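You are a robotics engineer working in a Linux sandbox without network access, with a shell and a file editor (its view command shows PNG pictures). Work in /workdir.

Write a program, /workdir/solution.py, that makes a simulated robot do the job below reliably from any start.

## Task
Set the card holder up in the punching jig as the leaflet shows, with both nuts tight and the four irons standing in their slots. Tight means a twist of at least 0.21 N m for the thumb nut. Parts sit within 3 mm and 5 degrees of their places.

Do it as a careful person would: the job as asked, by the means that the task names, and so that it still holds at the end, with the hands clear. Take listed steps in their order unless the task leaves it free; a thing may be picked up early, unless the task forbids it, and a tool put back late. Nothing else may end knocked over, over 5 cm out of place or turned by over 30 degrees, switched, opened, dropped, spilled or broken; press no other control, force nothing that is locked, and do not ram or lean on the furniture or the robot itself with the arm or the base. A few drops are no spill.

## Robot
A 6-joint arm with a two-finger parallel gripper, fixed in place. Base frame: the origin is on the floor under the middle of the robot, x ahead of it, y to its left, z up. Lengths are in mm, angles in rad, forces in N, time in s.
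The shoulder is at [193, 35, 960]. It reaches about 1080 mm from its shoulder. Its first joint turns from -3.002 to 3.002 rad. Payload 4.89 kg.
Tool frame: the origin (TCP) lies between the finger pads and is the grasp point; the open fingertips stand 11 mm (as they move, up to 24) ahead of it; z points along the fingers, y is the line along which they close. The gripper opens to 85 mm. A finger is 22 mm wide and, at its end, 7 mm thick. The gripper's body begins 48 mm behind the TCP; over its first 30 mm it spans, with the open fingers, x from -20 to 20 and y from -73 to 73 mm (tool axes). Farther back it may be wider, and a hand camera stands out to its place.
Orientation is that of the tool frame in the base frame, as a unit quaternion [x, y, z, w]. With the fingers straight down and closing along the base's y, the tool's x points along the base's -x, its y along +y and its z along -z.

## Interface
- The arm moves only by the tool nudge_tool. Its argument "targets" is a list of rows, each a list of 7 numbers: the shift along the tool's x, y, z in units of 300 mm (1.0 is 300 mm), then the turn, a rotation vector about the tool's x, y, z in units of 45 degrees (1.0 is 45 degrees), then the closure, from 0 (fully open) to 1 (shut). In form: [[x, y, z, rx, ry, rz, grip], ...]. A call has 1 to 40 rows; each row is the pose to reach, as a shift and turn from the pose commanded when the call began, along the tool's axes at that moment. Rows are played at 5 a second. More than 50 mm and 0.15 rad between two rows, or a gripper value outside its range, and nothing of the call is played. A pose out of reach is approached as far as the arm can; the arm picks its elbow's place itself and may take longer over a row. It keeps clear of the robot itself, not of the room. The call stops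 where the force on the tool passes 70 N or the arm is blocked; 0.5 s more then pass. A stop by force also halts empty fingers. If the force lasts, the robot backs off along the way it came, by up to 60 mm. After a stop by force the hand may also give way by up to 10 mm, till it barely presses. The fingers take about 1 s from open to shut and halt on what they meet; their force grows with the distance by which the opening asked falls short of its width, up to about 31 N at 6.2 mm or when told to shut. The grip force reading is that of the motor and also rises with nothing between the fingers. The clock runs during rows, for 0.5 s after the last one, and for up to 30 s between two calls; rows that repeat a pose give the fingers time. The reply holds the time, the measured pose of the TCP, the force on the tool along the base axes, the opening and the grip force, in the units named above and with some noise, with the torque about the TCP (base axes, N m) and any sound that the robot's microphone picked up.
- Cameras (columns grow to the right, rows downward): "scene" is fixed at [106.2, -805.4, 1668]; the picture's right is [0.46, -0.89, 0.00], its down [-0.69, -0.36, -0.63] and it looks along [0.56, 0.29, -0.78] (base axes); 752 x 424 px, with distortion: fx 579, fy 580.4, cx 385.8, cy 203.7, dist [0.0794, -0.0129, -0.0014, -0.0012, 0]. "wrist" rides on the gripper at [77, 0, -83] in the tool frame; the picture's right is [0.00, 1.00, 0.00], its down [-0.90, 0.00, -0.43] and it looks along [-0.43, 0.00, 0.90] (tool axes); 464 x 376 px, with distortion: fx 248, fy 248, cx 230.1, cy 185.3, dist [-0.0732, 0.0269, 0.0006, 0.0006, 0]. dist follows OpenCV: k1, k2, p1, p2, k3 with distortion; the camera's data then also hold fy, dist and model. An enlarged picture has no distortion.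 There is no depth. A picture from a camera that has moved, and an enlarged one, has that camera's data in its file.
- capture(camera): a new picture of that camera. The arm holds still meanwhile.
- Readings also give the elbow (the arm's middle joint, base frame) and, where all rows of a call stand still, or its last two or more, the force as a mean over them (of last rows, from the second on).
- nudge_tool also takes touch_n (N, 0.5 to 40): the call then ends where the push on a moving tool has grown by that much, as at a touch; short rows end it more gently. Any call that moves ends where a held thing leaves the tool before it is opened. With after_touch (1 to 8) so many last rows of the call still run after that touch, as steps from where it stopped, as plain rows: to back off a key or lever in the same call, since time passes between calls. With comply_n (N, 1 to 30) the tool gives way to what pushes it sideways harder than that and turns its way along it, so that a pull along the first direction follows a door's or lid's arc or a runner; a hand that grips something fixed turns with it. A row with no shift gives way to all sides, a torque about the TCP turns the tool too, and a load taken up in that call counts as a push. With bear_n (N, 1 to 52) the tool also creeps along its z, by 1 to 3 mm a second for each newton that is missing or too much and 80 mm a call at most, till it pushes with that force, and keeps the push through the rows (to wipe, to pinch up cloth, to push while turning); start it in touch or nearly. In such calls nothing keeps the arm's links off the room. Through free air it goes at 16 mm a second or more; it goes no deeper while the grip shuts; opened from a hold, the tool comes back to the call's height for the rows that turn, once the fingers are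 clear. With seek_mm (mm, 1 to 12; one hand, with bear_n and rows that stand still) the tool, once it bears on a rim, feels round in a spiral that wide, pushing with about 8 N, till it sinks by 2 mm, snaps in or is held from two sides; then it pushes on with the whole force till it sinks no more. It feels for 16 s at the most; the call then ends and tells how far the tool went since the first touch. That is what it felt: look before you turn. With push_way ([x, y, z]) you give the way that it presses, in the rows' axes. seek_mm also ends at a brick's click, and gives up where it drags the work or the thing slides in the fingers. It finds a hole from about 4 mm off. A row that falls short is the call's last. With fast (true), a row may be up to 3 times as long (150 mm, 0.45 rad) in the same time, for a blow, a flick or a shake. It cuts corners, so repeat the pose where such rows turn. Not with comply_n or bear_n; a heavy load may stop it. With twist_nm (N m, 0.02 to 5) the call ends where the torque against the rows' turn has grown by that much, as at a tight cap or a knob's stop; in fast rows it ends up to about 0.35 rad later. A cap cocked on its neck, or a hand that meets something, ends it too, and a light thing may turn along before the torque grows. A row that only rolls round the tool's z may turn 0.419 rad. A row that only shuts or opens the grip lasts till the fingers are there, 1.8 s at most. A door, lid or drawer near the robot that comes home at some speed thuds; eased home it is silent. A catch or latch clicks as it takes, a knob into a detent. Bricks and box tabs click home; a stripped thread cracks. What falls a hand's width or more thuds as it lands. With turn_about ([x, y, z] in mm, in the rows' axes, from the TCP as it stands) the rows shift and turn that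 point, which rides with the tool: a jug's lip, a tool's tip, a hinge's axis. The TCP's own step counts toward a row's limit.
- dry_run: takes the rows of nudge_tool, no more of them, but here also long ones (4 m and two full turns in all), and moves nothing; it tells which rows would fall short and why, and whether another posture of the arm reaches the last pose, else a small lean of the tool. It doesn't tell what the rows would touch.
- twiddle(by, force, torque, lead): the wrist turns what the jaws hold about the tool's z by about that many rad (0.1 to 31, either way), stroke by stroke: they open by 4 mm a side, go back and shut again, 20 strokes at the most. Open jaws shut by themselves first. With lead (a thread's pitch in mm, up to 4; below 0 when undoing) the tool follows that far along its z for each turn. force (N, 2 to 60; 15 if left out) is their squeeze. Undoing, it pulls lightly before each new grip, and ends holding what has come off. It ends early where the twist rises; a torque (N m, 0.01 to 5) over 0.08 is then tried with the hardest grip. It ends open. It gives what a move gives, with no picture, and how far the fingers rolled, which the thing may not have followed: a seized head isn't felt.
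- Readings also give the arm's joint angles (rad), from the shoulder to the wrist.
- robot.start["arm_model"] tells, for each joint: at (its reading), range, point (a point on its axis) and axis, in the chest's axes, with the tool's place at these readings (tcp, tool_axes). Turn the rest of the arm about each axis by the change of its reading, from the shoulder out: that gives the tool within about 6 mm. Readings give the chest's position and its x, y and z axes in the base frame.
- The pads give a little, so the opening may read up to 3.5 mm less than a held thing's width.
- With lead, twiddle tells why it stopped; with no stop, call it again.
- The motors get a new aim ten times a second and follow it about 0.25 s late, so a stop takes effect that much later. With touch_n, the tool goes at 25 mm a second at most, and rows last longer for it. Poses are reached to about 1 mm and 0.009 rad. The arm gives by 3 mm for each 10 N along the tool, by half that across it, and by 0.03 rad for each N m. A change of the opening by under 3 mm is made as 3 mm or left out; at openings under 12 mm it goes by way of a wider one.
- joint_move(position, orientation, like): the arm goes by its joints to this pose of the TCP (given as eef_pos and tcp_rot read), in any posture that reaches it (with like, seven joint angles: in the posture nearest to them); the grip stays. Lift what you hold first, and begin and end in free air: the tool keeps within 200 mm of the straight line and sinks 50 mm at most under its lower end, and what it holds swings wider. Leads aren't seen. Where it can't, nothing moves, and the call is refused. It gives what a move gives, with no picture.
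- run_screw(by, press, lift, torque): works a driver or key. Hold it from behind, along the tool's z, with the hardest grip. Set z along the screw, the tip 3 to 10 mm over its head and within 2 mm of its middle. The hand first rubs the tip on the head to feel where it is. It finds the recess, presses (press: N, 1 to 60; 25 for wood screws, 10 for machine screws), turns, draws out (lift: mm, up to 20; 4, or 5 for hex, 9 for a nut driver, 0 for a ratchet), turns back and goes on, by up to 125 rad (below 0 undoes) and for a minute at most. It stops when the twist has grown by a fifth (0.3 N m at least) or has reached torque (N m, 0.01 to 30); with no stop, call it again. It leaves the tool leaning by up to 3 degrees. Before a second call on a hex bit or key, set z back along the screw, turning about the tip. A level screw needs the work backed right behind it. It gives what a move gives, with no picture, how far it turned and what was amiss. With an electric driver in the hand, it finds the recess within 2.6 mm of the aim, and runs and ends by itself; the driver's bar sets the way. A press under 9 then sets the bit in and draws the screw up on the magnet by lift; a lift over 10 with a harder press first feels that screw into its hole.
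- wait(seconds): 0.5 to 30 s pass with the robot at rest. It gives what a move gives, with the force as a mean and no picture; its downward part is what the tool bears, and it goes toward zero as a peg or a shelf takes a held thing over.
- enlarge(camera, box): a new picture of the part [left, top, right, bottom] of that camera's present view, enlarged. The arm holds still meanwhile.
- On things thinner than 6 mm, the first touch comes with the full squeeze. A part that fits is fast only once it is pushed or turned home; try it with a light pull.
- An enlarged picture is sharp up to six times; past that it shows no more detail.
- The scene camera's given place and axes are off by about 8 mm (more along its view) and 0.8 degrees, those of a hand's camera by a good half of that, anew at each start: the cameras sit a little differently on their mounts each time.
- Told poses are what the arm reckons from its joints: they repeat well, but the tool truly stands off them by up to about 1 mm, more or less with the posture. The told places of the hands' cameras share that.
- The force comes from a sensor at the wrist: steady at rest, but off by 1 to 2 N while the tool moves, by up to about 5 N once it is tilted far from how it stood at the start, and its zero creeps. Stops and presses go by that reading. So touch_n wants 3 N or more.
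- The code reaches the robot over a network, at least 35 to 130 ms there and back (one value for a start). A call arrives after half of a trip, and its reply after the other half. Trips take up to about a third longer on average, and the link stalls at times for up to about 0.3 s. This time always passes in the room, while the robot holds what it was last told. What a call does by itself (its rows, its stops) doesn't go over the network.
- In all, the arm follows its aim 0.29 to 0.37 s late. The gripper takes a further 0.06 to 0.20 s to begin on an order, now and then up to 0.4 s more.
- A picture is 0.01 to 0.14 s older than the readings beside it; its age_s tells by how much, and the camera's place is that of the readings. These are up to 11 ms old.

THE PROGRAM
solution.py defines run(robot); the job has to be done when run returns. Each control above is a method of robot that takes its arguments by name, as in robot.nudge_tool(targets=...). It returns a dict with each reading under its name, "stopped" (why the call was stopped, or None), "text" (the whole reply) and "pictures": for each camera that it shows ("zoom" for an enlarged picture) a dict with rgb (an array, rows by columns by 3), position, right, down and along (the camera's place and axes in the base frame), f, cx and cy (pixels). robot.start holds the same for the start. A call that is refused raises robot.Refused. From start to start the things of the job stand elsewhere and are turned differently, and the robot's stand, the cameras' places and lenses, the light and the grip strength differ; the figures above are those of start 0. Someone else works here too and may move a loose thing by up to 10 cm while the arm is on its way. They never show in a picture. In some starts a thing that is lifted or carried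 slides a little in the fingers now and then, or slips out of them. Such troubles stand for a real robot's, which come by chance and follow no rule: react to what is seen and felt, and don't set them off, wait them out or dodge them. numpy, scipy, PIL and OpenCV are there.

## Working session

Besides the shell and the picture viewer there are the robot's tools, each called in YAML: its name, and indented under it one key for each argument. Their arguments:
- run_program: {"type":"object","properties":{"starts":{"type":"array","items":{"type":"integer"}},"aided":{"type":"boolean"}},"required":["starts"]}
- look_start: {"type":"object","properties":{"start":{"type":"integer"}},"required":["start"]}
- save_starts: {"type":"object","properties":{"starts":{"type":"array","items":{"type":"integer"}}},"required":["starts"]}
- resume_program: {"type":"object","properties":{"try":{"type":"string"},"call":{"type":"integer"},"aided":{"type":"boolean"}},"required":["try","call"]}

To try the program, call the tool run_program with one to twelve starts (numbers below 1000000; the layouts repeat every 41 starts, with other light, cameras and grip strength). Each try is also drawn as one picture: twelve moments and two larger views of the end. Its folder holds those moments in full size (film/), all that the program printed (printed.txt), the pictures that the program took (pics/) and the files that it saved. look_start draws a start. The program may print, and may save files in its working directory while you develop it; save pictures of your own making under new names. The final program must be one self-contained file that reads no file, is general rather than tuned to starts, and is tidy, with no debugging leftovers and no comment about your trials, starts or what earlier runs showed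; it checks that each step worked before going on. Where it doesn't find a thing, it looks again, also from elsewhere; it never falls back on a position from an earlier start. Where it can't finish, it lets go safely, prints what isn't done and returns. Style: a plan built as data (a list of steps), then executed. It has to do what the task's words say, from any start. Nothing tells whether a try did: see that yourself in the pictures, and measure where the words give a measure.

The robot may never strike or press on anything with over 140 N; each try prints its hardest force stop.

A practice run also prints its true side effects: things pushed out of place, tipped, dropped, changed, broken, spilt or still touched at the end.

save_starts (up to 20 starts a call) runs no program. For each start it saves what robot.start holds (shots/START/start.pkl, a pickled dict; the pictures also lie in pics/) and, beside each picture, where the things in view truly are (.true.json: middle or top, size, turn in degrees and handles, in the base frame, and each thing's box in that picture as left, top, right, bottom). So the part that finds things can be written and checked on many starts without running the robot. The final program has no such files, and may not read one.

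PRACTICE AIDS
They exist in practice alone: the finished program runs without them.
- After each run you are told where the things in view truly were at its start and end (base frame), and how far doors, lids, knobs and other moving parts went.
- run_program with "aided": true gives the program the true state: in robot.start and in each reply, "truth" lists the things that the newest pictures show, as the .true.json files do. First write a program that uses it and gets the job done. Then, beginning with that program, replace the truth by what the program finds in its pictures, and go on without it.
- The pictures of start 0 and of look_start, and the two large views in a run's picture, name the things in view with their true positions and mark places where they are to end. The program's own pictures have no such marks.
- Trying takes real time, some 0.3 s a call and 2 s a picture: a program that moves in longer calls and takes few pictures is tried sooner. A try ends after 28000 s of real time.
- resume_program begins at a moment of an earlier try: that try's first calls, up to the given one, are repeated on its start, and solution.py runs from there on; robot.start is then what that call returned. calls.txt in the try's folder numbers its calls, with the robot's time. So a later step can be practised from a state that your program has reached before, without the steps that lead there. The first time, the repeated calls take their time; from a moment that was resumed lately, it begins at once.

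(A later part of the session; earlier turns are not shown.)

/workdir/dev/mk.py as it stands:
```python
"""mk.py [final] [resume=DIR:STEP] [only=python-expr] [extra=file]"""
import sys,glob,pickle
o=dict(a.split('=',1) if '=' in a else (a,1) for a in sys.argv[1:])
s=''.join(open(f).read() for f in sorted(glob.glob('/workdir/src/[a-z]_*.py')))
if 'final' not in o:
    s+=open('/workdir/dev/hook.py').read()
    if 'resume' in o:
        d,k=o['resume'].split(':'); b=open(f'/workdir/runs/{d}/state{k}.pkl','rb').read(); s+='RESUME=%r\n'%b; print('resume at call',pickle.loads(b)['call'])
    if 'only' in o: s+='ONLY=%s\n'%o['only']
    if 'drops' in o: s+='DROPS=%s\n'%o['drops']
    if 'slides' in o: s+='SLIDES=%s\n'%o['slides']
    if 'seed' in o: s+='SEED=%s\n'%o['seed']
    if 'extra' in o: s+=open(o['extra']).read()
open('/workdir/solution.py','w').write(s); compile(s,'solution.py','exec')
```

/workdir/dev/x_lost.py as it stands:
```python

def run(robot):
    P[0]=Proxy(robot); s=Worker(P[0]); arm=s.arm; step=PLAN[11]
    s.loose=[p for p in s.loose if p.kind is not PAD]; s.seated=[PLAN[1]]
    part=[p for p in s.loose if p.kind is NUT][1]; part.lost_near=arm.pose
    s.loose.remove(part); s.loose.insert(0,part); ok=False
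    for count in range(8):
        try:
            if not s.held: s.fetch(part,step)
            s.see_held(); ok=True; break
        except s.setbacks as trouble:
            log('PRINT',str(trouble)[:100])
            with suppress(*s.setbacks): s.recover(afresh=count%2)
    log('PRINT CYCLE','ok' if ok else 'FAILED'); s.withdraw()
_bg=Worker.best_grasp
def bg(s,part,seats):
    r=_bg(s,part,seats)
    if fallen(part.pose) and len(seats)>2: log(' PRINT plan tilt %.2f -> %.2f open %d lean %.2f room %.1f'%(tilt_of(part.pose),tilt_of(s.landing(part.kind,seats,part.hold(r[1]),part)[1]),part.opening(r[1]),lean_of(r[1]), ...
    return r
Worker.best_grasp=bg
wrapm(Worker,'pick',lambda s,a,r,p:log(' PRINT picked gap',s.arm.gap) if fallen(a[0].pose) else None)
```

```bash
cd /workdir && grep -v "leads\|unease" runs/057*/log.txt | cut -c1-160 | head -60; python3 dev/mk.py resume=056_start313:1 extra=dev/x_lost.py
```

```text
 39  335s  study [611.2 -777.1 785.5 y-91.4 t0.0] -> no [629.3 -769.3 799.0 y-95.8 t5.0] margin -0.42 T[-13.8  55.  -13.1] y5 t0
 60  357s  study [548.8 -785.6 770.5 y39.4 t73.5] -> no [550.2 -785.6 768.0 y40.9 t73.1] margin -0.20 T[-1.4  0.8  3.5] y88 t72
 60  357s  study [548.3 -784.3 774.0 y41.3 t73.3] -> no [548.8 -785.6 770.5 y39.4 t73.5] margin -0.05 T[-0.2  1.1  1. ] y90 t72
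 71  372s  study [610.7 -711.5 786.5 y-4.1 t48.6] -> OK [612.1 -713.5 783.0 y2.3 t43.1] margin 0.09 T[-6.7  0.3 -1.6] y87 t0
 71  372s  study [611.1 -716.7 774.0 y6.9 t73.3] -> OK [612.1 -713.5 783.0 y2.3 t43.1] margin 0.09 T[-6.7  0.3 -1.6] y87 t0
108  406s  study [690.9 -381.4 826.3 y81.5 t0.0] -> no [702.0 -383.9 773.1 y87.2 t17.6] margin -0.36 T[ -89.8 -331.7   12.1] y2 t0
108  406s  PRINT plan tilt 1.28 -> 1.28 open 51 lean 0.15 room -4.6 off-axis 56
110  412s  found [548.8 -785.6 770.5 y39.4 t73.5] 0.00 T[-0.2  1.1  1. ] y90 t72
112  419s PRINT the fingers met something on their way down
129  441s  study [548.6 -784.7 770.8 y39.2 t73.3] -> no [547.8 -784.6 771.6 y37.9 t71.8] margin -0.12 T[0.7 0.4 0.3] y-89 t72
129  441s  study [548.8 -785.6 770.5 y39.4 t73.5] -> no [548.6 -784.7 770.8 y39.2 t73.3] margin -0.06 T[-0.   0.2  0.6] y90 t72
171  477s  study [611.2 -777.1 785.5 y-91.4 t0.0] -> no [624.1 -766.7 807.5 y-100.3 t0.1] margin -0.43 T[ -8.2  53.7 -21.5] y9 t0
177  485s  study [690.9 -381.4 826.3 y81.5 t0.0] -> no [702.4 -384.3 772.3 y78.1 t15.6] margin -0.36 T[ -90.1 -330.7   13.2] y11 t0
177  485s  PRINT plan tilt 1.28 -> 1.28 open 51 lean 0.45 room -2.7 off-axis 29
179  492s  found [548.6 -784.7 770.8 y39.2 t73.3] 0.00 T[-0.   0.2  0.6] y90 t72
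181  496s PRINT the fingers met something on their way down
198  518s  study [548.2 -784.8 770.6 y39.4 t73.5] -> no [550.0 -784.8 767.8 y40.1 t72.7] margin -0.19 T[-1.2  0.1  3.8] y89 t72
198  518s  study [548.6 -784.7 770.8 y39.2 t73.3] -> no [548.2 -784.8 770.6 y39.4 t73.5] margin -0.08 T[0.4 0.3 0.8] y90 t72
240  554s  study [611.2 -777.1 785.5 y-91.4 t0.0] -> no [631.5 -771.0 797.5 y-95.9 t5.2] margin -0.43 T[-14.1  57.6 -11.6] y5 t0
246  562s  study [690.9 -381.4 826.3 y81.5 t0.0] -> no [684.4 -385.9 774.7 y81.5 t11.0] margin -0.43 T[ -69. -330.   11.] y8 t0
246  562s  PRINT plan tilt 1.28 -> 1.28 open 51 lean 0.30 room -3.1 off-axis 29
247  568s  found [548.2 -784.8 770.6 y39.4 t73.5] 0.00 T[0.4 0.3 0.8] y90 t72
249  574s PRINT the fingers met something on their way down
266  598s  study [546.2 -784.1 771.0 y38.8 t73.8] -> no [546.2 -783.9 770.7 y38.0 t72.1] margin -0.11 T[0.1 0.8 1. ] y-89 t72
266  598s  study [548.2 -784.8 770.6 y39.4 t73.5] -> no [546.2 -784.1 771.0 y38.8 t73.8] margin -0.06 T[0.3 0.7 0.3] y-90 t72
308  634s  study [611.2 -777.1 785.5 y-91.4 t0.0] -> no [629.6 -769.5 799.6 y-96.0 t6.6] margin -0.46 T[-14.3  54.8 -13.7] y4 t0
314  642s  study [690.9 -381.4 826.3 y81.5 t0.0] -> no [701.9 -383.9 773.4 y78.3 t18.1] margin -0.41 T[ -90.4 -332.5   11.8] y10 t0
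314  642s  PRINT plan tilt 1.29 -> 1.29 open 51 lean 0.30 room -3.7 off-axis 74
316  650s  found [546.2 -784.1 771.0 y38.8 t73.8] 0.00 T[0.3 0.7 0.3] y-90 t72
318  654s PRINT the fingers met something on their way down
335  675s  study [546.1 -783.2 771.2 y39.0 t73.6] -> no [545.1 -783.3 773.0 y38.1 t71.6] margin -0.11 T[ 1.3  0.2 -1.1] y-89 t73
335  675s  study [546.2 -784.1 771.0 y38.8 t73.8] -> no [546.1 -783.2 771.2 y39.0 t73.6] margin -0.03 T[ 0.3 -0.2  0.1] y90 t73
378  713s  study [611.2 -777.1 785.5 y-91.4 t0.0] -> no [629.7 -770.3 796.9 y-100.0 t8.7] margin -0.44 T[-16.9  57.5 -11.1] y8 t0
384  720s  study [690.9 -381.4 826.3 y81.5 t0.0] -> no [683.0 -385.4 779.0 y72.4 t19.4] margin -0.43 T[ -69.3 -331.6    6.1] y16 t0
384  720s  PRINT plan tilt 1.29 -> 1.29 open 51 lean 0.75 room -3.1 off-axis 56
387  731s  found [546.1 -783.2 771.2 y39.0 t73.6] 0.00 T[ 0.3 -0.2  0.1] y90 t73
389  735s PRINT the fingers met something on their way down
411  766s  study [546.4 -783.6 770.8 y39.3 t73.8] -> no [545.4 -783.2 772.5 y38.0 t71.4] margin -0.10 T[ 1.   0.2 -0.5] y-89 t73
411  766s  study [546.1 -783.2 771.2 y39.0 t73.6] -> no [546.4 -783.6 770.8 y39.3 t73.8] margin -0.06 T[0.  0.2 0.6] y90 t73
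453  802s  study [611.2 -777.1 785.5 y-91.4 t0.0] -> no [627.7 -768.4 801.4 y-95.9 t3.2] margin -0.45 T[-12.   55.9 -15.5] y4 t0
459  810s  study [690.9 -381.4 826.3 y81.5 t0.0] -> no [700.2 -383.6 777.0 y77.6 t10.6] margin -0.39 T[ -87.9 -329.4    8.7] y10 t0
459  810s  PRINT plan tilt 1.29 -> 1.29 open 51 lean 0.30 room -3.6 off-axis 29
461  817s  found [546.4 -783.6 770.8 y39.3 t73.8] 0.00 T[0.  0.2 0.6] y90 t73
463  819s PRINT the fingers met something on their way down
479  839s  study [546.2 -783.2 771.0 y39.7 t73.8] -> no [548.7 -782.9 767.9 y40.7 t69.8] margin -0.17 T[-2.  -0.3  4.4] y88 t73
479  839s  study [546.4 -783.6 770.8 y39.3 t73.8] -> no [546.2 -783.2 771.0 y39.7 t73.8] margin -0.05 T[ 0.2 -0.1  0.4] y89 t73
522  876s  study [611.2 -777.1 785.5 y-91.4 t0.0] -> no [624.2 -777.4 826.1 y-87.0 t0.1] margin -0.38 T[ -9.2  65.4 -40.1] y-5 t0
528  884s  study [690.9 -381.4 826.3 y81.5 t0.0] -> no [684.0 -385.1 777.2 y81.4 t8.9] margin -0.46 T[ -69.  -329.2    8.6] y7 t0
528  884s  PRINT plan tilt 1.29 -> 1.29 open 51 lean 0.15 room -4.2 off-axis 29
531  892s  found [546.2 -783.2 771.0 y39.7 t73.8] 0.00 T[ 0.2 -0.1  0.4] y89 t73
536  904s  PRINT picked gap 28.9
546  928s  put down [611.3 47.9 771.1 y-176.7 t73.8]
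552  934s  study [611.3 47.9 771.1 y-176.7 t73.8] -> OK [616.3 55.9 772.4 y164.4 t67.5] margin 0.07 T[-0.1  0.7  0.5] y-82 t72
552  934s  PRINT plan tilt 1.18 -> 0.00 open 40 lean 0.60 room 40.9 off-axis 0
554  941s  found [616.3 55.9 772.4 y164.4 t67.5] 0.00 T[-0.1  0.7  0.5] y-82 t72
559  950s  PRINT picked gap 27.8
567  966s  put down [626.3 48.5 786.5 y3.0 t0.1]
573  972s  study [626.3 48.5 786.5 y3.0 t0.1] -> OK [626.5 47.8 786.5 y3.1 t1.9] margin 0.34 T[ 1.   0.2 -0.5] y-70 t0
576  976s  found [626.7 48.3 786.4 y3.1 t1.9] 0.96 T[ 0.8 -0.3 -0.4] y-70 t0
582  985s  held  steady 0.61 drop 0.2 ahead 0.2 best 0.61 gap 27.8 T[ 0.8  0.  -0.5] y-55 t0
resume at call 33
```

resume_program:
  try: "056_start313"
  call: 88
  aided: true

```text
start 313: the program ran to its end; ended at 400 s after 163 calls; force stops 0; side effects: none; picture: runs/058_start313/film.png
truly, at the start (base frame, mm): punching jig middle [632.0, 282.0, 775.0], turned 54.0 degrees; punching pad middle [249.0, 622.0, 760.0], turned -34.0 degrees; tan back panel middle [351.0, 549.0, 764.0], turned -38.0 degrees; brown pocket panel middle [452.0, 475.0, 764.0], turned -33.0 degrees; clear guide plate middle [721.0, 136.0, 779.0], turned -46.0 degrees; fibre washer middle [636.0, 117.0, 765.0], turned -46.0 degrees; fibre washer middle [670.0, 81.0, 765.0], turned -46.0 degrees; narrow stitching iron middle [764.0, -23.0, 807.0], turned -46.0 degrees; narrow stitching iron middle [702.0, 42.0, 807.0], turned -46.0 degrees; wide stitching iron middle [795.0, -56.0, 807.0], turned -46.0 degrees; wide stitching iron middle [733.0, 9.0, 807.0], turned -46.0 degrees; thumb nut middle [807.0, 53.0, 770.0], turned -46.0 degrees; thumb nut middle [849.0, 10.0, 770.0], turned -46.0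 degrees; iron tray middle [747.0, 65.0, 765.0], turned -46.0 degrees
truly, at the end (base frame, mm): punching jig middle [632.0, 282.0, 775.0], turned 54.0 degrees; punching pad middle [632.0, 281.0, 769.0], turned -127.0 degrees; tan back panel middle [351.0, 549.0, 764.0], turned -38.0 degrees; brown pocket panel middle [452.0, 475.0, 764.0], turned -33.0 degrees; clear guide plate middle [721.0, 136.0, 779.0], turned -46.0 degrees; fibre washer middle [635.0, 117.0, 765.0], turned -46.0 degrees; fibre washer middle [670.0, 81.0, 765.0], turned -46.0 degrees; narrow stitching iron middle [764.0, -23.0, 807.0], turned -46.0 degrees; narrow stitching iron middle [702.0, 42.0, 807.0], turned -46.0 degrees; wide stitching iron middle [795.0, -56.0, 807.0], turned -46.0 degrees; wide stitching iron middle [733.0, 9.0, 807.0], turned -46.0 degrees; thumb nut middle [808.0, 54.0, 770.0], turned -45.0 degrees; thumb nut middle [248.0, 619.0, 770.0], turned 123.0 degrees; leather tray middle [351.0, 549.0, 756.0], turned -36.0 degrees; double-sided tape roll middle [449.0, 811.0, 758.0], turned -45.0 degrees; lining cloth middle [571.0, 775.0, 756.0], its own corners [[328.0, 789.0, 750.0], [418.0, 658.0, 750.0], [749.0, 696.0, 751.0], [673.0, 907.0, 756.0]], 100% lying open
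```

```bash
cd /workdir && grep -v "leads\|unease" runs/058*/log.txt | cut -c1-160 | head -60; python3 dev/mk.py resume=056_start316:1 extra=dev/x_lost.py
```

```text
 40  157s  study [848.4 7.6 786.8 y-46.5 t0.0] -> no [855.8 24.2 817.2 y-37.6 t0.0] margin -0.46 T[-25.8  42.8 -31.2] y-4 t180
 58  176s  study [831.5 66.0 755.4 y-175.1 t179.1] -> no [830.8 67.1 755.5 y-168.8 t178.9] margin -0.02 T[-0.9  0.2 -1. ] y-53 t180
 58  176s  study [830.2 67.1 758.8 y180.0 t180.0] -> no [830.8 67.1 755.5 y-168.8 t178.9] margin -0.02 T[-0.9  0.2 -1. ] y-53 t180
 64  184s  study [828.2 64.0 789.8 y0.0 t0.0] -> OK [808.6 52.6 787.2 y-4.4 t0.1] margin 0.24 T[-1.6  0.4 -1.2] y-42 t0
 87  208s  study [804.2 53.8 784.0 y-12.2 t53.2] -> no [805.3 51.7 787.9 y2.3 t33.4] margin -0.21 T[-6.9  0.7 -5. ] y-48 t0
 87  208s  study [817.4 71.3 775.3 y-20.6 t73.3] -> no [804.2 53.8 784.0 y-12.2 t53.2] margin -0.18 T[-9.4  1.7 -4.7] y-34 t0
110  232s  study [677.1 317.0 827.6 y143.5 t0.0] -> no [675.7 326.3 791.7 y147.9 t0.1] margin -0.48 T[ 154.3 -259.3   -5.7] y-10 t180
110  232s  PRINT plan tilt 3.12 -> 3.12 open 40 lean 0.45 room 3.3 off-axis 1
112  241s  found [830.8 67.1 755.5 y-168.8 t178.9] 0.00 T[-0.9  0.2 -1. ] y-53 t180
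117  251s  PRINT picked gap 27.3
125  272s  put down [249.6 621.3 755.7 y53.9 t178.9]
131  278s  study [249.6 621.3 755.7 y53.9 t178.9] -> OK [249.7 620.9 756.2 y46.0 t179.2] margin 0.26 T[-0.6 -0.7 -1.7] y-63 t180
131  278s  PRINT plan tilt 3.13 -> 1.75 open 40 lean 0.60 room 24.3 off-axis 0
133  290s  found [249.7 620.9 756.2 y46.0 t179.2] 0.00 T[-0.6 -0.7 -1.7] y-63 t180
139  300s  PRINT picked gap 27.6
147  316s  put down [240.6 608.3 768.3 y55.6 t100.3]
153  323s  study [240.6 608.3 768.3 y55.6 t100.3] -> OK [246.4 615.6 771.2 y-127.2 t75.0] margin 0.12 T[-1.3 -1.7 -0.2] y87 t73
153  323s  PRINT plan tilt 1.31 -> 0.00 open 40 lean 0.60 room 28.3 off-axis 0
155  332s  found [246.4 615.6 771.2 y-127.2 t75.0] 0.00 T[-1.3 -1.7 -0.2] y87 t73
162  344s  PRINT picked gap 27.3
170  360s  put down [249.7 621.3 785.4 y-126.1 t0.2]
176  367s  study [249.7 621.3 785.4 y-126.1 t0.2] -> OK [249.5 621.7 786.5 y-134.8 t4.1] margin 0.18 T[-2.2 -2.5 -0.5] y84 t0
179  370s  found [249.6 621.8 786.5 y-134.8 t4.1] 0.76 T[-2.3 -2.7 -0.6] y84 t0
187  383s  held  steady 0.75 drop 0.1 ahead -0.3 best 0.75 gap 27.6 T[-2.3 -1.6 -0.8] y68 t0
187  383s PRINT CYCLE ok
195  397s  put down [250.3 620.7 786.7 y54.0 t0.1]
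resume at call 32
```

resume_program:
  try: "056_start316"
  call: 236
  aided: true

```text
start 316: the program ran to its end; ended at 552 s after 84 calls; force stops 0; side effects: none; picture: runs/059_start316/film.png
truly, at the start (base frame, mm): punching jig middle [677.0, -297.0, 775.0], turned -3.0 degrees; punching pad middle [603.0, 183.0, 760.0], turned -77.0 degrees; tan back panel middle [626.0, 61.0, 764.0], turned -81.0 degrees; brown pocket panel middle [649.0, -62.0, 764.0], turned -76.0 degrees; clear guide plate middle [620.0, -460.0, 779.0], turned -90.0 degrees; fibre washer middle [545.0, -415.0, 765.0], turned -90.0 degrees; fibre washer middle [545.0, -465.0, 765.0], turned -90.0 degrees; narrow stitching iron middle [541.0, -605.0, 807.0], turned -90.0 degrees; narrow stitching iron middle [541.0, -515.0, 807.0], turned -90.0 degrees; wide stitching iron middle [541.0, -650.0, 807.0], turned -90.0 degrees; wide stitching iron middle [541.0, -560.0, 807.0], turned -90.0 degrees; thumb nut middle [625.0, -580.0, 770.0], turned -90.0 degrees; thumb nut middle [625.0, -640.0, 770.0], turned -90.0 degrees; leather tray middle [626.0, 61.0, 756.0], turned -79.0 degrees; double-sided tape roll middle [891.0, 206.0, 758.0], turned -90.0 degrees
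truly, at the end (base frame, mm): punching jig middle [677.0, -297.0, 775.0], turned -3.0 degrees; punching pad middle [676.0, -297.0, 769.0], turned -3.0 degrees; tan back panel middle [626.0, 60.0, 764.0], turned -81.0 degrees; brown pocket panel middle [649.0, -62.0, 764.0], turned -76.0 degrees; clear guide plate middle [620.0, -460.0, 779.0], turned -90.0 degrees; fibre washer middle [545.0, -415.0, 765.0], turned -90.0 degrees; fibre washer middle [545.0, -465.0, 765.0], turned -90.0 degrees; narrow stitching iron middle [541.0, -605.0, 807.0], turned -90.0 degrees; narrow stitching iron middle [541.0, -515.0, 807.0], turned -90.0 degrees; wide stitching iron middle [541.0, -650.0, 807.0], turned -90.0 degrees; wide stitching iron middle [541.0, -560.0, 807.0], turned -90.0 degrees; thumb nut middle [625.0, -579.0, 770.0], turned -85.0 degrees; thumb nut middle [601.0, 182.0, 770.0], turned -116.0 degrees; leather tray middle [626.0, 60.0, 756.0], turned -79.0 degrees; double-sided tape roll middle [891.0, 206.0, 758.0], turned -90.0 degrees; lining cloth middle [952.0, 94.0, 756.0], its own corners [[790.0, 276.0, 750.0], [761.0, 120.0, 750.0], [1022.0, -88.0, 751.0], [1117.0, 115.0, 756.0]], 100% lying open
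```

```bash
cd /workdir && grep -v "leads\|unease" runs/059*/log.txt | cut -c1-160 | head -60
```

```text
 41  425s  study [622.5 -642.4 786.0 y-92.2 t0.0] -> no [638.4 -632.0 824.8 y-95.9 t14.4] margin -0.44 T[  4.5  21.8 -49.3] y-31 t72
 53  436s  study [658.4 -615.6 774.5 y147.8 t73.3] -> OK [658.0 -615.2 772.2 y149.3 t69.8] margin 0.00 T[-0.5  0.8  0.1] y84 t72
 53  436s  PRINT plan tilt 1.22 -> 1.22 open 40 lean 0.30 room 10.2 off-axis 0
 57  447s  found [658.0 -615.2 772.2 y149.3 t69.8] 0.00 T[-0.5  0.8  0.1] y84 t72
 62  456s  PRINT picked gap 27.7
 71  478s  put down [586.6 179.1 772.0 y-169.2 t69.8]
 77  484s  study [586.6 179.1 772.0 y-169.2 t69.8] -> OK [590.1 176.2 773.7 y-166.5 t67.4] margin 0.10 T[-1.   0.6 -0.7] y80 t72
 77  484s  PRINT plan tilt 1.18 -> 0.00 open 40 lean 0.60 room 28.7 off-axis 0
 79  492s  found [590.1 176.2 773.7 y-166.5 t67.4] 0.00 T[-1.   0.6 -0.7] y80 t72
 84  501s  PRINT picked gap 28.1
 92  516s  put down [601.7 181.5 786.0 y10.5 t0.2]
 98  523s  study [601.7 181.5 786.0 y10.5 t0.2] -> OK [602.4 182.0 786.1 y11.6 t1.9] margin 0.28 T[-0.9  1.  -0.1] y53 t0
101  527s  found [602.5 181.9 786.3 y11.6 t1.9] 0.80 T[-1.   1.  -0.3] y53 t0
107  536s  held  steady 0.70 drop 0.1 ahead 0.1 best 0.70 gap 27.7 T[-0.7  0.3  0.2] y54 t0
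107  536s PRINT CYCLE ok
115  549s  put down [602.2 181.4 786.1 y10.6 t0.3]
```

```bash
cd /workdir && mkdir -p tmp/src_v8 && cp src/*.py tmp/src_v8/ && python3 dev/mk.py drops='{4:(5,35),8:(5,35),9:(5,45),22:(5,40)}' seed=5
```

```text
(no output)
```

run_program:
  starts: [330,334,339,343,351,356]
  aided: true

```text
start 330: the program ran to its end; ended at 1213 s after 617 calls; force stops 0; side effects: none; picture: runs/060_start330/film.png
truly, at the start (base frame, mm): punching jig middle [630.0, -244.0, 775.0], turned -173.0 degrees; punching pad middle [606.0, 162.0, 760.0], turned -96.0 degrees; tan back panel middle [589.0, 39.0, 764.0], turned -100.0 degrees; brown pocket panel middle [572.0, -85.0, 764.0], turned -95.0 degrees; clear guide plate middle [610.0, -473.0, 779.0], turned -91.0 degrees; fibre washer middle [536.0, -426.0, 765.0], turned -91.0 degrees; fibre washer middle [535.0, -476.0, 765.0], turned -91.0 degrees; narrow stitching iron middle [528.0, -616.0, 807.0], turned -91.0 degrees; narrow stitching iron middle [530.0, -526.0, 807.0], turned -91.0 degrees; wide stitching iron middle [528.0, -661.0, 807.0], turned -91.0 degrees; wide stitching iron middle [529.0, -571.0, 807.0], turned -91.0 degrees; thumb nut middle [613.0, -593.0, 770.0], turned -91.0 degrees; thumb nut middle [612.0, -653.0, 770.0], turned -91.0 degrees
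truly, at the end (base frame, mm): punching jig middle [630.0, -244.0, 775.0], turned -173.0 degrees; punching pad middle [630.0, -244.0, 769.0], turned -173.0 degrees; tan back panel middle [630.0, -244.0, 775.0], turned 7.0 degrees; brown pocket panel middle [628.0, -230.0, 777.0], turned -174.0 degrees; clear guide plate middle [629.0, -244.0, 798.0], turned -173.0 degrees; fibre washer middle [681.0, -223.0, 785.0], turned -87.0 degrees; narrow stitching iron middle [588.0, -268.0, 828.0], turned -83.0 degrees; narrow stitching iron middle [678.0, -257.0, 828.0], turned -83.0 degrees; wide stitching iron middle [610.0, -219.0, 830.0], turned 7.0 degrees; wide stitching iron middle [641.0, -212.0, 830.0], turned 7.0 degrees; thumb nut middle [682.0, -223.0, 803.0], turned -107.0 degrees; thumb nut middle [574.0, -237.0, 803.0], turned -106.0 degrees; leather tray middle [589.0, 39.0, 756.0], turned -98.0 degrees; iron tray middle [588.0, -542.0, 765.0], turned -90.0 degrees; leather card holder middle [956.0, -133.0, 751.0], turned -69.0 degrees; pencil middle [974.0, -338.0, 754.0], turned -176.0 degrees
lay the punching pad: the arm stopped: stopped in row 5: the held thing left the tool; the commanded pose is now the measured one
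lay the brown pocket panel: the brown pocket panel has left the fingers
lay the right fibre washer: the arm stopped: INJECTED: the held thing left the tool
start the left thumb nut: the thumb nut has left the fingers
stand the left wide stitching iron: the arm stopped: INJECTED: the held thing left the tool

start 334: the program ran to its end; ended at 2246 s after 1271 calls; force stops 0; side effects: none; picture: runs/060_start334/film.png
truly, at the start (base frame, mm): punching jig middle [676.0, -224.0, 775.0], turned -99.0 degrees; punching pad middle [518.0, 205.0, 760.0], turned -87.0 degrees; tan back panel middle [520.0, 80.0, 764.0], turned -91.0 degrees; brown pocket panel middle [523.0, -45.0, 764.0], turned -86.0 degrees; clear guide plate middle [552.0, -412.0, 779.0], turned -89.0 degrees; fibre washer middle [476.0, -368.0, 765.0], turned -89.0 degrees; fibre washer middle [477.0, -418.0, 765.0], turned -89.0 degrees; narrow stitching iron middle [477.0, -559.0, 807.0], turned -89.0 degrees; narrow stitching iron middle [474.0, -469.0, 807.0], turned -89.0 degrees; wide stitching iron middle [478.0, -604.0, 807.0], turned -89.0 degrees; wide stitching iron middle [475.0, -514.0, 807.0], turned -89.0 degrees; thumb nut middle [560.0, -531.0, 770.0], turned -89.0 degrees; thumb nut middle [561.0, -591.0, 770.0], turned -89.0 degrees; leather tray middle [520.0, 80.0, 756.0], turned -89.0 degrees
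truly, at the end (base frame, mm): punching jig middle [676.0, -224.0, 775.0], turned -99.0 degrees; punching pad middle [676.0, -224.0, 769.0], turned 81.0 degrees; tan back panel middle [676.0, -224.0, 775.0], turned -99.0 degrees; brown pocket panel middle [662.0, -221.0, 777.0], turned -100.0 degrees; clear guide plate middle [676.0, -224.0, 798.0], turned -99.0 degrees; fibre washer middle [591.0, -361.0, 757.0], turned -29.0 degrees; narrow stitching iron middle [688.0, -271.0, 828.0], turned -9.0 degrees; narrow stitching iron middle [703.0, -181.0, 828.0], turned -9.0 degrees; wide stitching iron middle [647.0, -236.0, 830.0], turned -99.0 degrees; wide stitching iron middle [652.0, -204.0, 830.0], turned 82.0 degrees; thumb nut middle [671.0, -168.0, 803.0], turned 15.0 degrees; thumb nut middle [653.0, -275.0, 799.0], turned 19.0 degrees; tape backing scrap middle [888.0, -301.0, 750.0], its own corners [[871.0, -300.0, 750.0], [873.0, -308.0, 750.0], [902.0, -303.0, 750.0], [900.0, -296.0, 750.0]], 100% lying open; pencil middle [924.0, -288.0, 754.0], turned -176.0 degrees; iron tray middle [530.0, -483.0, 765.0], turned -90.0 degrees; mallet middle [881.0, -396.0, 757.0], turned -177.0 degrees
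lay the brown pocket panel: the brown pocket panel has left the fingers
lay the right fibre washer: the arm stopped: INJECTED: the held thing left the tool
lay the right fibre washer: the fingers missed the fibre washer
lay the right fibre washer: the fingers missed the fibre washer
lay the right fibre washer: the fingers met something on their way down
lay the right fibre washer: the fingers met something on their way down
lay the right fibre washer: the fingers met something on their way down
lay the right fibre washer: the fingers met something on their way down
lay the right fibre washer: the fingers met something on their way down
lay the right fibre washer: the fingers met something on their way down
lay the right fibre washer: the fingers met something on their way down
lay the right fibre washer: the fingers met something on their way down
lay the right fibre washer: the fingers met something on their way down
start the left thumb nut: the arm stopped: INJECTED: the held thing left the tool
tighten the right thumb nut: the nut does not come to a stop
stand the left wide stitching iron: the arm stopped: INJECTED: the held thing left the tool

start 339: the program ran to its end; ended at 1803 s after 951 calls; force stops 0; side effects: none; picture: runs/060_start339/film.png
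truly, at the start (base frame, mm): punching jig middle [705.0, -237.0, 775.0], turned 16.0 degrees; punching pad middle [598.0, 209.0, 760.0], turned -95.0 degrees; tan back panel middle [583.0, 85.0, 764.0], turned -99.0 degrees; brown pocket panel middle [567.0, -39.0, 764.0], turned -94.0 degrees; clear guide plate middle [620.0, -420.0, 779.0], turned -92.0 degrees; fibre washer middle [546.0, -373.0, 765.0], turned -92.0 degrees; fibre washer middle [545.0, -423.0, 765.0], turned -92.0 degrees; narrow stitching iron middle [537.0, -563.0, 807.0], turned -92.0 degrees; narrow stitching iron middle [539.0, -473.0, 807.0], turned -92.0 degrees; wide stitching iron middle [535.0, -608.0, 807.0], turned -92.0 degrees; wide stitching iron middle [538.0, -518.0, 807.0], turned -92.0 degrees; thumb nut middle [621.0, -540.0, 770.0], turned -92.0 degrees; thumb nut middle [620.0, -600.0, 770.0], turned -92.0 degrees; leather tray middle [583.0, 85.0, 756.0], turned -97.0 degrees
truly, at the end (base frame, mm): punching jig middle [705.0, -237.0, 775.0], turned 16.0 degrees; punching pad middle [705.0, -237.0, 769.0], turned -165.0 degrees; tan back panel middle [705.0, -236.0, 775.0], turned 16.0 degrees; brown pocket panel middle [709.0, -251.0, 777.0], turned 16.0 degrees; clear guide plate middle [705.0, -237.0, 798.0], turned 16.0 degrees; fibre washer middle [762.0, -236.0, 785.0], turned 5.0 degrees; narrow stitching iron middle [743.0, -207.0, 828.0], turned -74.0 degrees; narrow stitching iron middle [655.0, -232.0, 828.0], turned -74.0 degrees; wide stitching iron middle [729.0, -259.0, 830.0], turned 16.0 degrees; wide stitching iron middle [698.0, -270.0, 830.0], turned 16.0 degrees; thumb nut middle [656.0, -265.0, 803.0], turned -107.0 degrees; thumb nut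 middle [761.0, -235.0, 803.0], turned -73.0 degrees; tape backing scrap middle [938.0, -301.0, 750.0], its own corners [[921.0, -300.0, 750.0], [923.0, -308.0, 750.0], [952.0, -303.0, 750.0], [950.0, -296.0, 750.0]], 100% lying open; pencil middle [974.0, -288.0, 754.0], turned -176.0 degrees; mallet middle [931.0, -396.0, 757.0], turned -177.0 degrees; iron tray middle [590.0, -489.0, 765.0], turned -92.0 degrees
lay the brown pocket panel: the arm stopped: INJECTED: the held thing left the tool
lay the right fibre washer: the arm stopped: INJECTED: the held thing left the tool
lay the right fibre washer: the fingers missed the fibre washer
start the left thumb nut: the arm stopped: INJECTED: the held thing left the tool
start the left thumb nut: the fingers met something on their way down
start the right thumb nut: the arm stopped: stopped in row 5: the held thing left the tool; the commanded pose is now the measured one
stand the left wide stitching iron: the arm stopped: INJECTED: the held thing left the tool

start 343: the program ran to its end; ended at 1195 s after 603 calls; force stops 0; side effects: none; picture: runs/060_start343/film.png
truly, at the start (base frame, mm): punching jig middle [670.0, -260.0, 775.0], turned -90.0 degrees; punching pad middle [596.0, 164.0, 760.0], turned -92.0 degrees; tan back panel middle [588.0, 39.0, 764.0], turned -96.0 degrees; brown pocket panel middle [580.0, -86.0, 764.0], turned -91.0 degrees; clear guide plate middle [605.0, -453.0, 779.0], turned -88.0 degrees; fibre washer middle [528.0, -411.0, 765.0], turned -88.0 degrees; fibre washer middle [530.0, -461.0, 765.0], turned -88.0 degrees; narrow stitching iron middle [532.0, -601.0, 807.0], turned -88.0 degrees; narrow stitching iron middle [528.0, -511.0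, 807.0], turned -88.0 degrees; wide stitching iron middle [534.0, -646.0, 807.0], turned -88.0 degrees; wide stitching iron middle [530.0, -556.0, 807.0], turned -88.0 degrees; thumb nut middle [615.0, -573.0, 770.0], turned -88.0 degrees; thumb nut middle [618.0, -633.0, 770.0], turned -88.0 degrees; leather tray middle [588.0, 39.0, 756.0], turned -94.0 degrees
truly, at the end (base frame, mm): punching jig middle [670.0, -260.0, 775.0], turned -90.0 degrees; punching pad middle [669.0, -260.0, 769.0], turned 90.0 degrees; tan back panel middle [670.0, -260.0, 775.0], turned -90.0 degrees; brown pocket panel middle [656.0, -260.0, 777.0], turned -90.0 degrees; clear guide plate middle [670.0, -261.0, 798.0], turned -90.0 degrees; fibre washer middle [655.0, -315.0, 785.0], turned -22.0 degrees; narrow stitching iron middle [689.0, -305.0, 828.0], turned 0.0 degrees; narrow stitching iron middle [689.0, -214.0, 828.0], turned 0.0 degrees; wide stitching iron middle [641.0, -277.0, 830.0], turned -90.0 degrees; wide stitching iron middle [641.0, -245.0, 830.0], turned -90.0 degrees; thumb nut middle [656.0, -206.0, 803.0], turned -24.0 degrees; thumb nut middle [656.0, -315.0, 803.0], turned -23.0 degrees; iron tray middle [577.0, -524.0, 765.0], turned -88.0 degrees; tape backing scrap middle [938.0, -351.0, 750.0], its own corners [[921.0, -350.0, 750.0], [923.0, -358.0, 750.0], [952.0, -353.0, 750.0], [950.0, -346.0, 750.0]], 100% lying open; leather tray middle [588.0, 39.0, 756.0], turned -94.0 degrees; pencil middle [974.0, -338.0, 754.0], turned -176.0 degrees
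lay the brown pocket panel: the brown pocket panel has left the fingers
lay the right fibre washer: the arm stopped: INJECTED: the held thing left the tool
start the left thumb nut: the thumb nut has left the fingers
stand the left wide stitching iron: the arm stopped: INJECTED: the held thing left the tool

start 351: the program ran to its end; ended at 1479 s after 782 calls; force stops 0; side effects: none; picture: runs/060_start351/film.png
truly, at the start (base frame, mm): punching jig middle [820.0, -313.0, 775.0], turned 157.0 degrees; punching pad middle [750.0, 147.0, 760.0], turned -95.0 degrees; tan back panel middle [735.0, 23.0, 764.0], turned -99.0 degrees; brown pocket panel middle [720.0, -101.0, 764.0], turned -94.0 degrees; clear guide plate middle [715.0, -513.0, 779.0], turned -93.0 degrees; fibre washer middle [643.0, -463.0, 765.0], turned -93.0 degrees; fibre washer middle [640.0, -513.0, 765.0], turned -93.0 degrees; narrow stitching iron middle [628.0, -653.0, 807.0], turned -93.0 degrees; narrow stitching iron middle [633.0, -563.0, 807.0], turned -93.0 degrees; wide stitching iron middle [625.0, -698.0, 807.0], turned -93.0 degrees; wide stitching iron middle [630.0, -608.0, 807.0], turned -93.0 degrees; thumb nut middle [713.0, -633.0, 770.0], turned -93.0 degrees; thumb nut middle [710.0, -693.0, 770.0], turned -93.0 degrees; leather tray middle [735.0, 23.0, 756.0], turned -97.0 degrees
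truly, at the end (base frame, mm): punching jig middle [820.0, -313.0, 775.0], turned 156.0 degrees; punching pad middle [821.0, -313.0, 769.0], turned 157.0 degrees; tan back panel middle [820.0, -313.0, 775.0], turned -23.0 degrees; brown pocket panel middle [825.0, -300.0, 777.0], turned 157.0 degrees; clear guide plate middle [821.0, -313.0, 798.0], turned 156.0 degrees; fibre washer middle [876.0, -322.0, 785.0], turned -144.0 degrees; narrow stitching iron middle [769.0, -311.0, 828.0], turned -114.0 degrees; narrow stitching iron middle [854.0, -349.0, 828.0], turned -114.0 degrees; wide stitching iron middle [817.0, -282.0, 830.0], turned -24.0 degrees; wide stitching iron middle [846.0, -295.0, 830.0], turned 156.0 degrees; thumb nut middle [876.0, -322.0, 803.0], turned 170.0 degrees; thumb nut middle [776.0, -279.0, 803.0], turned -123.0 degrees; tape backing scrap middle [1038.0, -401.0, 750.0], its own corners [[1022.0, -399.0, 750.0], [1023.0, -408.0, 750.0], [1052.0, -403.0, 750.0], [1050.0, -396.0, 750.0]], 100% lying open; leather card holder middle [1056.0, -182.0, 751.0], turned -69.0 degrees; pencil middle [1074.0, -388.0, 754.0], turned -176.0 degrees; clear ruler middle [1050.0, -88.0, 752.0], turned 151.0 degrees
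lay the brown pocket panel: the arm stopped: INJECTED: the held thing left the tool
smooth the brown pocket panel: the brown pocket panel does not lie flat
smooth the brown pocket panel: the brown pocket panel does not lie flat
lay the right fibre washer: the arm stopped: INJECTED: the held thing left the tool
start the left thumb nut: the arm stopped: INJECTED: the held thing left the tool
stand the left wide stitching iron: the arm stopped: INJECTED: the held thing left the tool

start 356: the program ran to its end; ended at 2368 s after 1800 calls; force stops 0; side effects: jig nut0 on the floor; picture: runs/060_start356/film.png
truly, at the start (base frame, mm): punching jig middle [661.0, -328.0, 775.0], turned -11.0 degrees; punching pad middle [703.0, 151.0, 760.0], turned -101.0 degrees; tan back panel middle [674.0, 29.0, 764.0], turned -105.0 degrees; brown pocket panel middle [646.0, -93.0, 764.0], turned -100.0 degrees; clear guide plate middle [651.0, -497.0, 779.0], turned -89.0 degrees; fibre washer middle [576.0, -453.0, 765.0], turned -89.0 degrees; fibre washer middle [576.0, -503.0, 765.0], turned -89.0 degrees; narrow stitching iron middle [574.0, -643.0, 807.0], turned -89.0 degrees; narrow stitching iron middle [573.0, -553.0, 807.0], turned -89.0 degrees; wide stitching iron middle [574.0, -688.0, 807.0], turned -89.0 degrees; wide stitching iron middle [573.0, -598.0, 807.0], turned -89.0 degrees; thumb nut middle [657.0, -617.0, 770.0], turned -89.0 degrees; thumb nut middle [658.0, -677.0, 770.0], turned -89.0 degrees; leather tray middle [674.0, 29.0, 756.0], turned -103.0 degrees
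truly, at the end (base frame, mm): punching jig middle [661.0, -328.0, 775.0], turned -11.0 degrees; punching pad middle [662.0, -329.0, 769.0], turned 169.0 degrees; tan back panel middle [662.0, -328.0, 775.0], turned -11.0 degrees; brown pocket panel middle [659.0, -342.0, 777.0], turned -10.0 degrees; clear guide plate middle [662.0, -328.0, 798.0], turned -11.0 degrees; fibre washer middle [605.0, -332.0, 786.0], turned -130.0 degrees; fibre washer middle [713.0, -352.0, 785.0], turned -108.0 degrees; narrow stitching iron middle [709.0, -318.0, 828.0], turned -101.0 degrees; narrow stitching iron middle [620.0, -302.0, 828.0], turned -101.0 degrees; wide stitching iron middle [673.0, -358.0, 830.0], turned -11.0 degrees; wide stitching iron middle [632.0, -379.0, 788.0], turned -8.0 degrees; thumb nut middle [424.0, 191.0, 15.0], turned -7.0 degrees; thumb nut middle [712.0, -352.0, 803.0], turned -153.0 degrees; iron tray middle [618.0, -567.0, 765.0], turned -90.0 degrees; tape backing scrap middle [988.0, -401.0, 750.0], its own corners [[972.0, -399.0, 750.0], [973.0, -408.0, 750.0], [1002.0, -403.0, 750.0], [1000.0, -396.0, 750.0]], 100% lying open; punching leaflet middle [825.0, -707.0, 883.0], turned -102.0 degrees
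t is not on its stud
screw home the left thumb nut: the nut is not on its stud
screw home the left thumb nut: the nut is not on its stud
screw home the left thumb nut: the nut is not on its stud
tighten the left thumb nut: the nut is not on its stud
tighten the left thumb nut: the nut is not on its stud
tighten the left thumb nut: the nut is not on its stud
tighten the left thumb nut: the nut is not on its stud
tighten the left thumb nut: the nut is not on its stud
tighten the left thumb nut: the nut is not on its stud
tighten the left thumb nut: the nut is not on its stud
tighten the left thumb nut: the nut is not on its stud
tighten the left thumb nut: the nut is not on its stud
tighten the left thumb nut: the nut is not on its stud
tighten the left thumb nut: the nut is not on its stud
tighten the left thumb nut: the nut is not on its stud
retighten the left thumb nut: the nut is not on its stud
retighten the left thumb nut: the nut is not on its stud
retighten the left thumb nut: the nut is not on its stud
retighten the left thumb nut: the nut is not on its stud
retighten the left thumb nut: the nut is not on its stud
retighten the left thumb nut: the nut is not on its stud
retighten the left thumb nut: the nut is not on its stud
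retighten the left thumb nut: the nut is not on its stud
retighten the left thumb nut: the nut is not on its stud
retighten the left thumb nut: the nut is not on its stud
retighten the left thumb nut: the nut is not on its stud
retighten the left thumb nut: the nut is not on its stud
stand the left wide stitching iron: the arm stopped: INJECTED: the held thing left the tool
stand the left wide stitching iron: the fingers missed the wide stitching iron
stand the left wide stitching iron: the fingers missed the wide stitching iron
stand the left wide stitching iron: the fingers missed the wide stitching iron
stand the left wide stitching iron: the fingers missed the wide stitching iron
stand the left wide stitching iron: the fingers missed the wide stitching iron
stand the left wide stitching iron: the fingers missed the wide stitching iron
stand the left wide stitching iron: the fingers missed the wide stitching iron
stand the left wide stitching iron: the fingers missed the wide stitching iron
stand the left wide stitching iron: the fingers missed the wide stitching iron
stand the left wide stitching iron: the fingers missed the wide stitching iron
stand the left wide stitching iron: the fingers missed the wide stitching iron
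```

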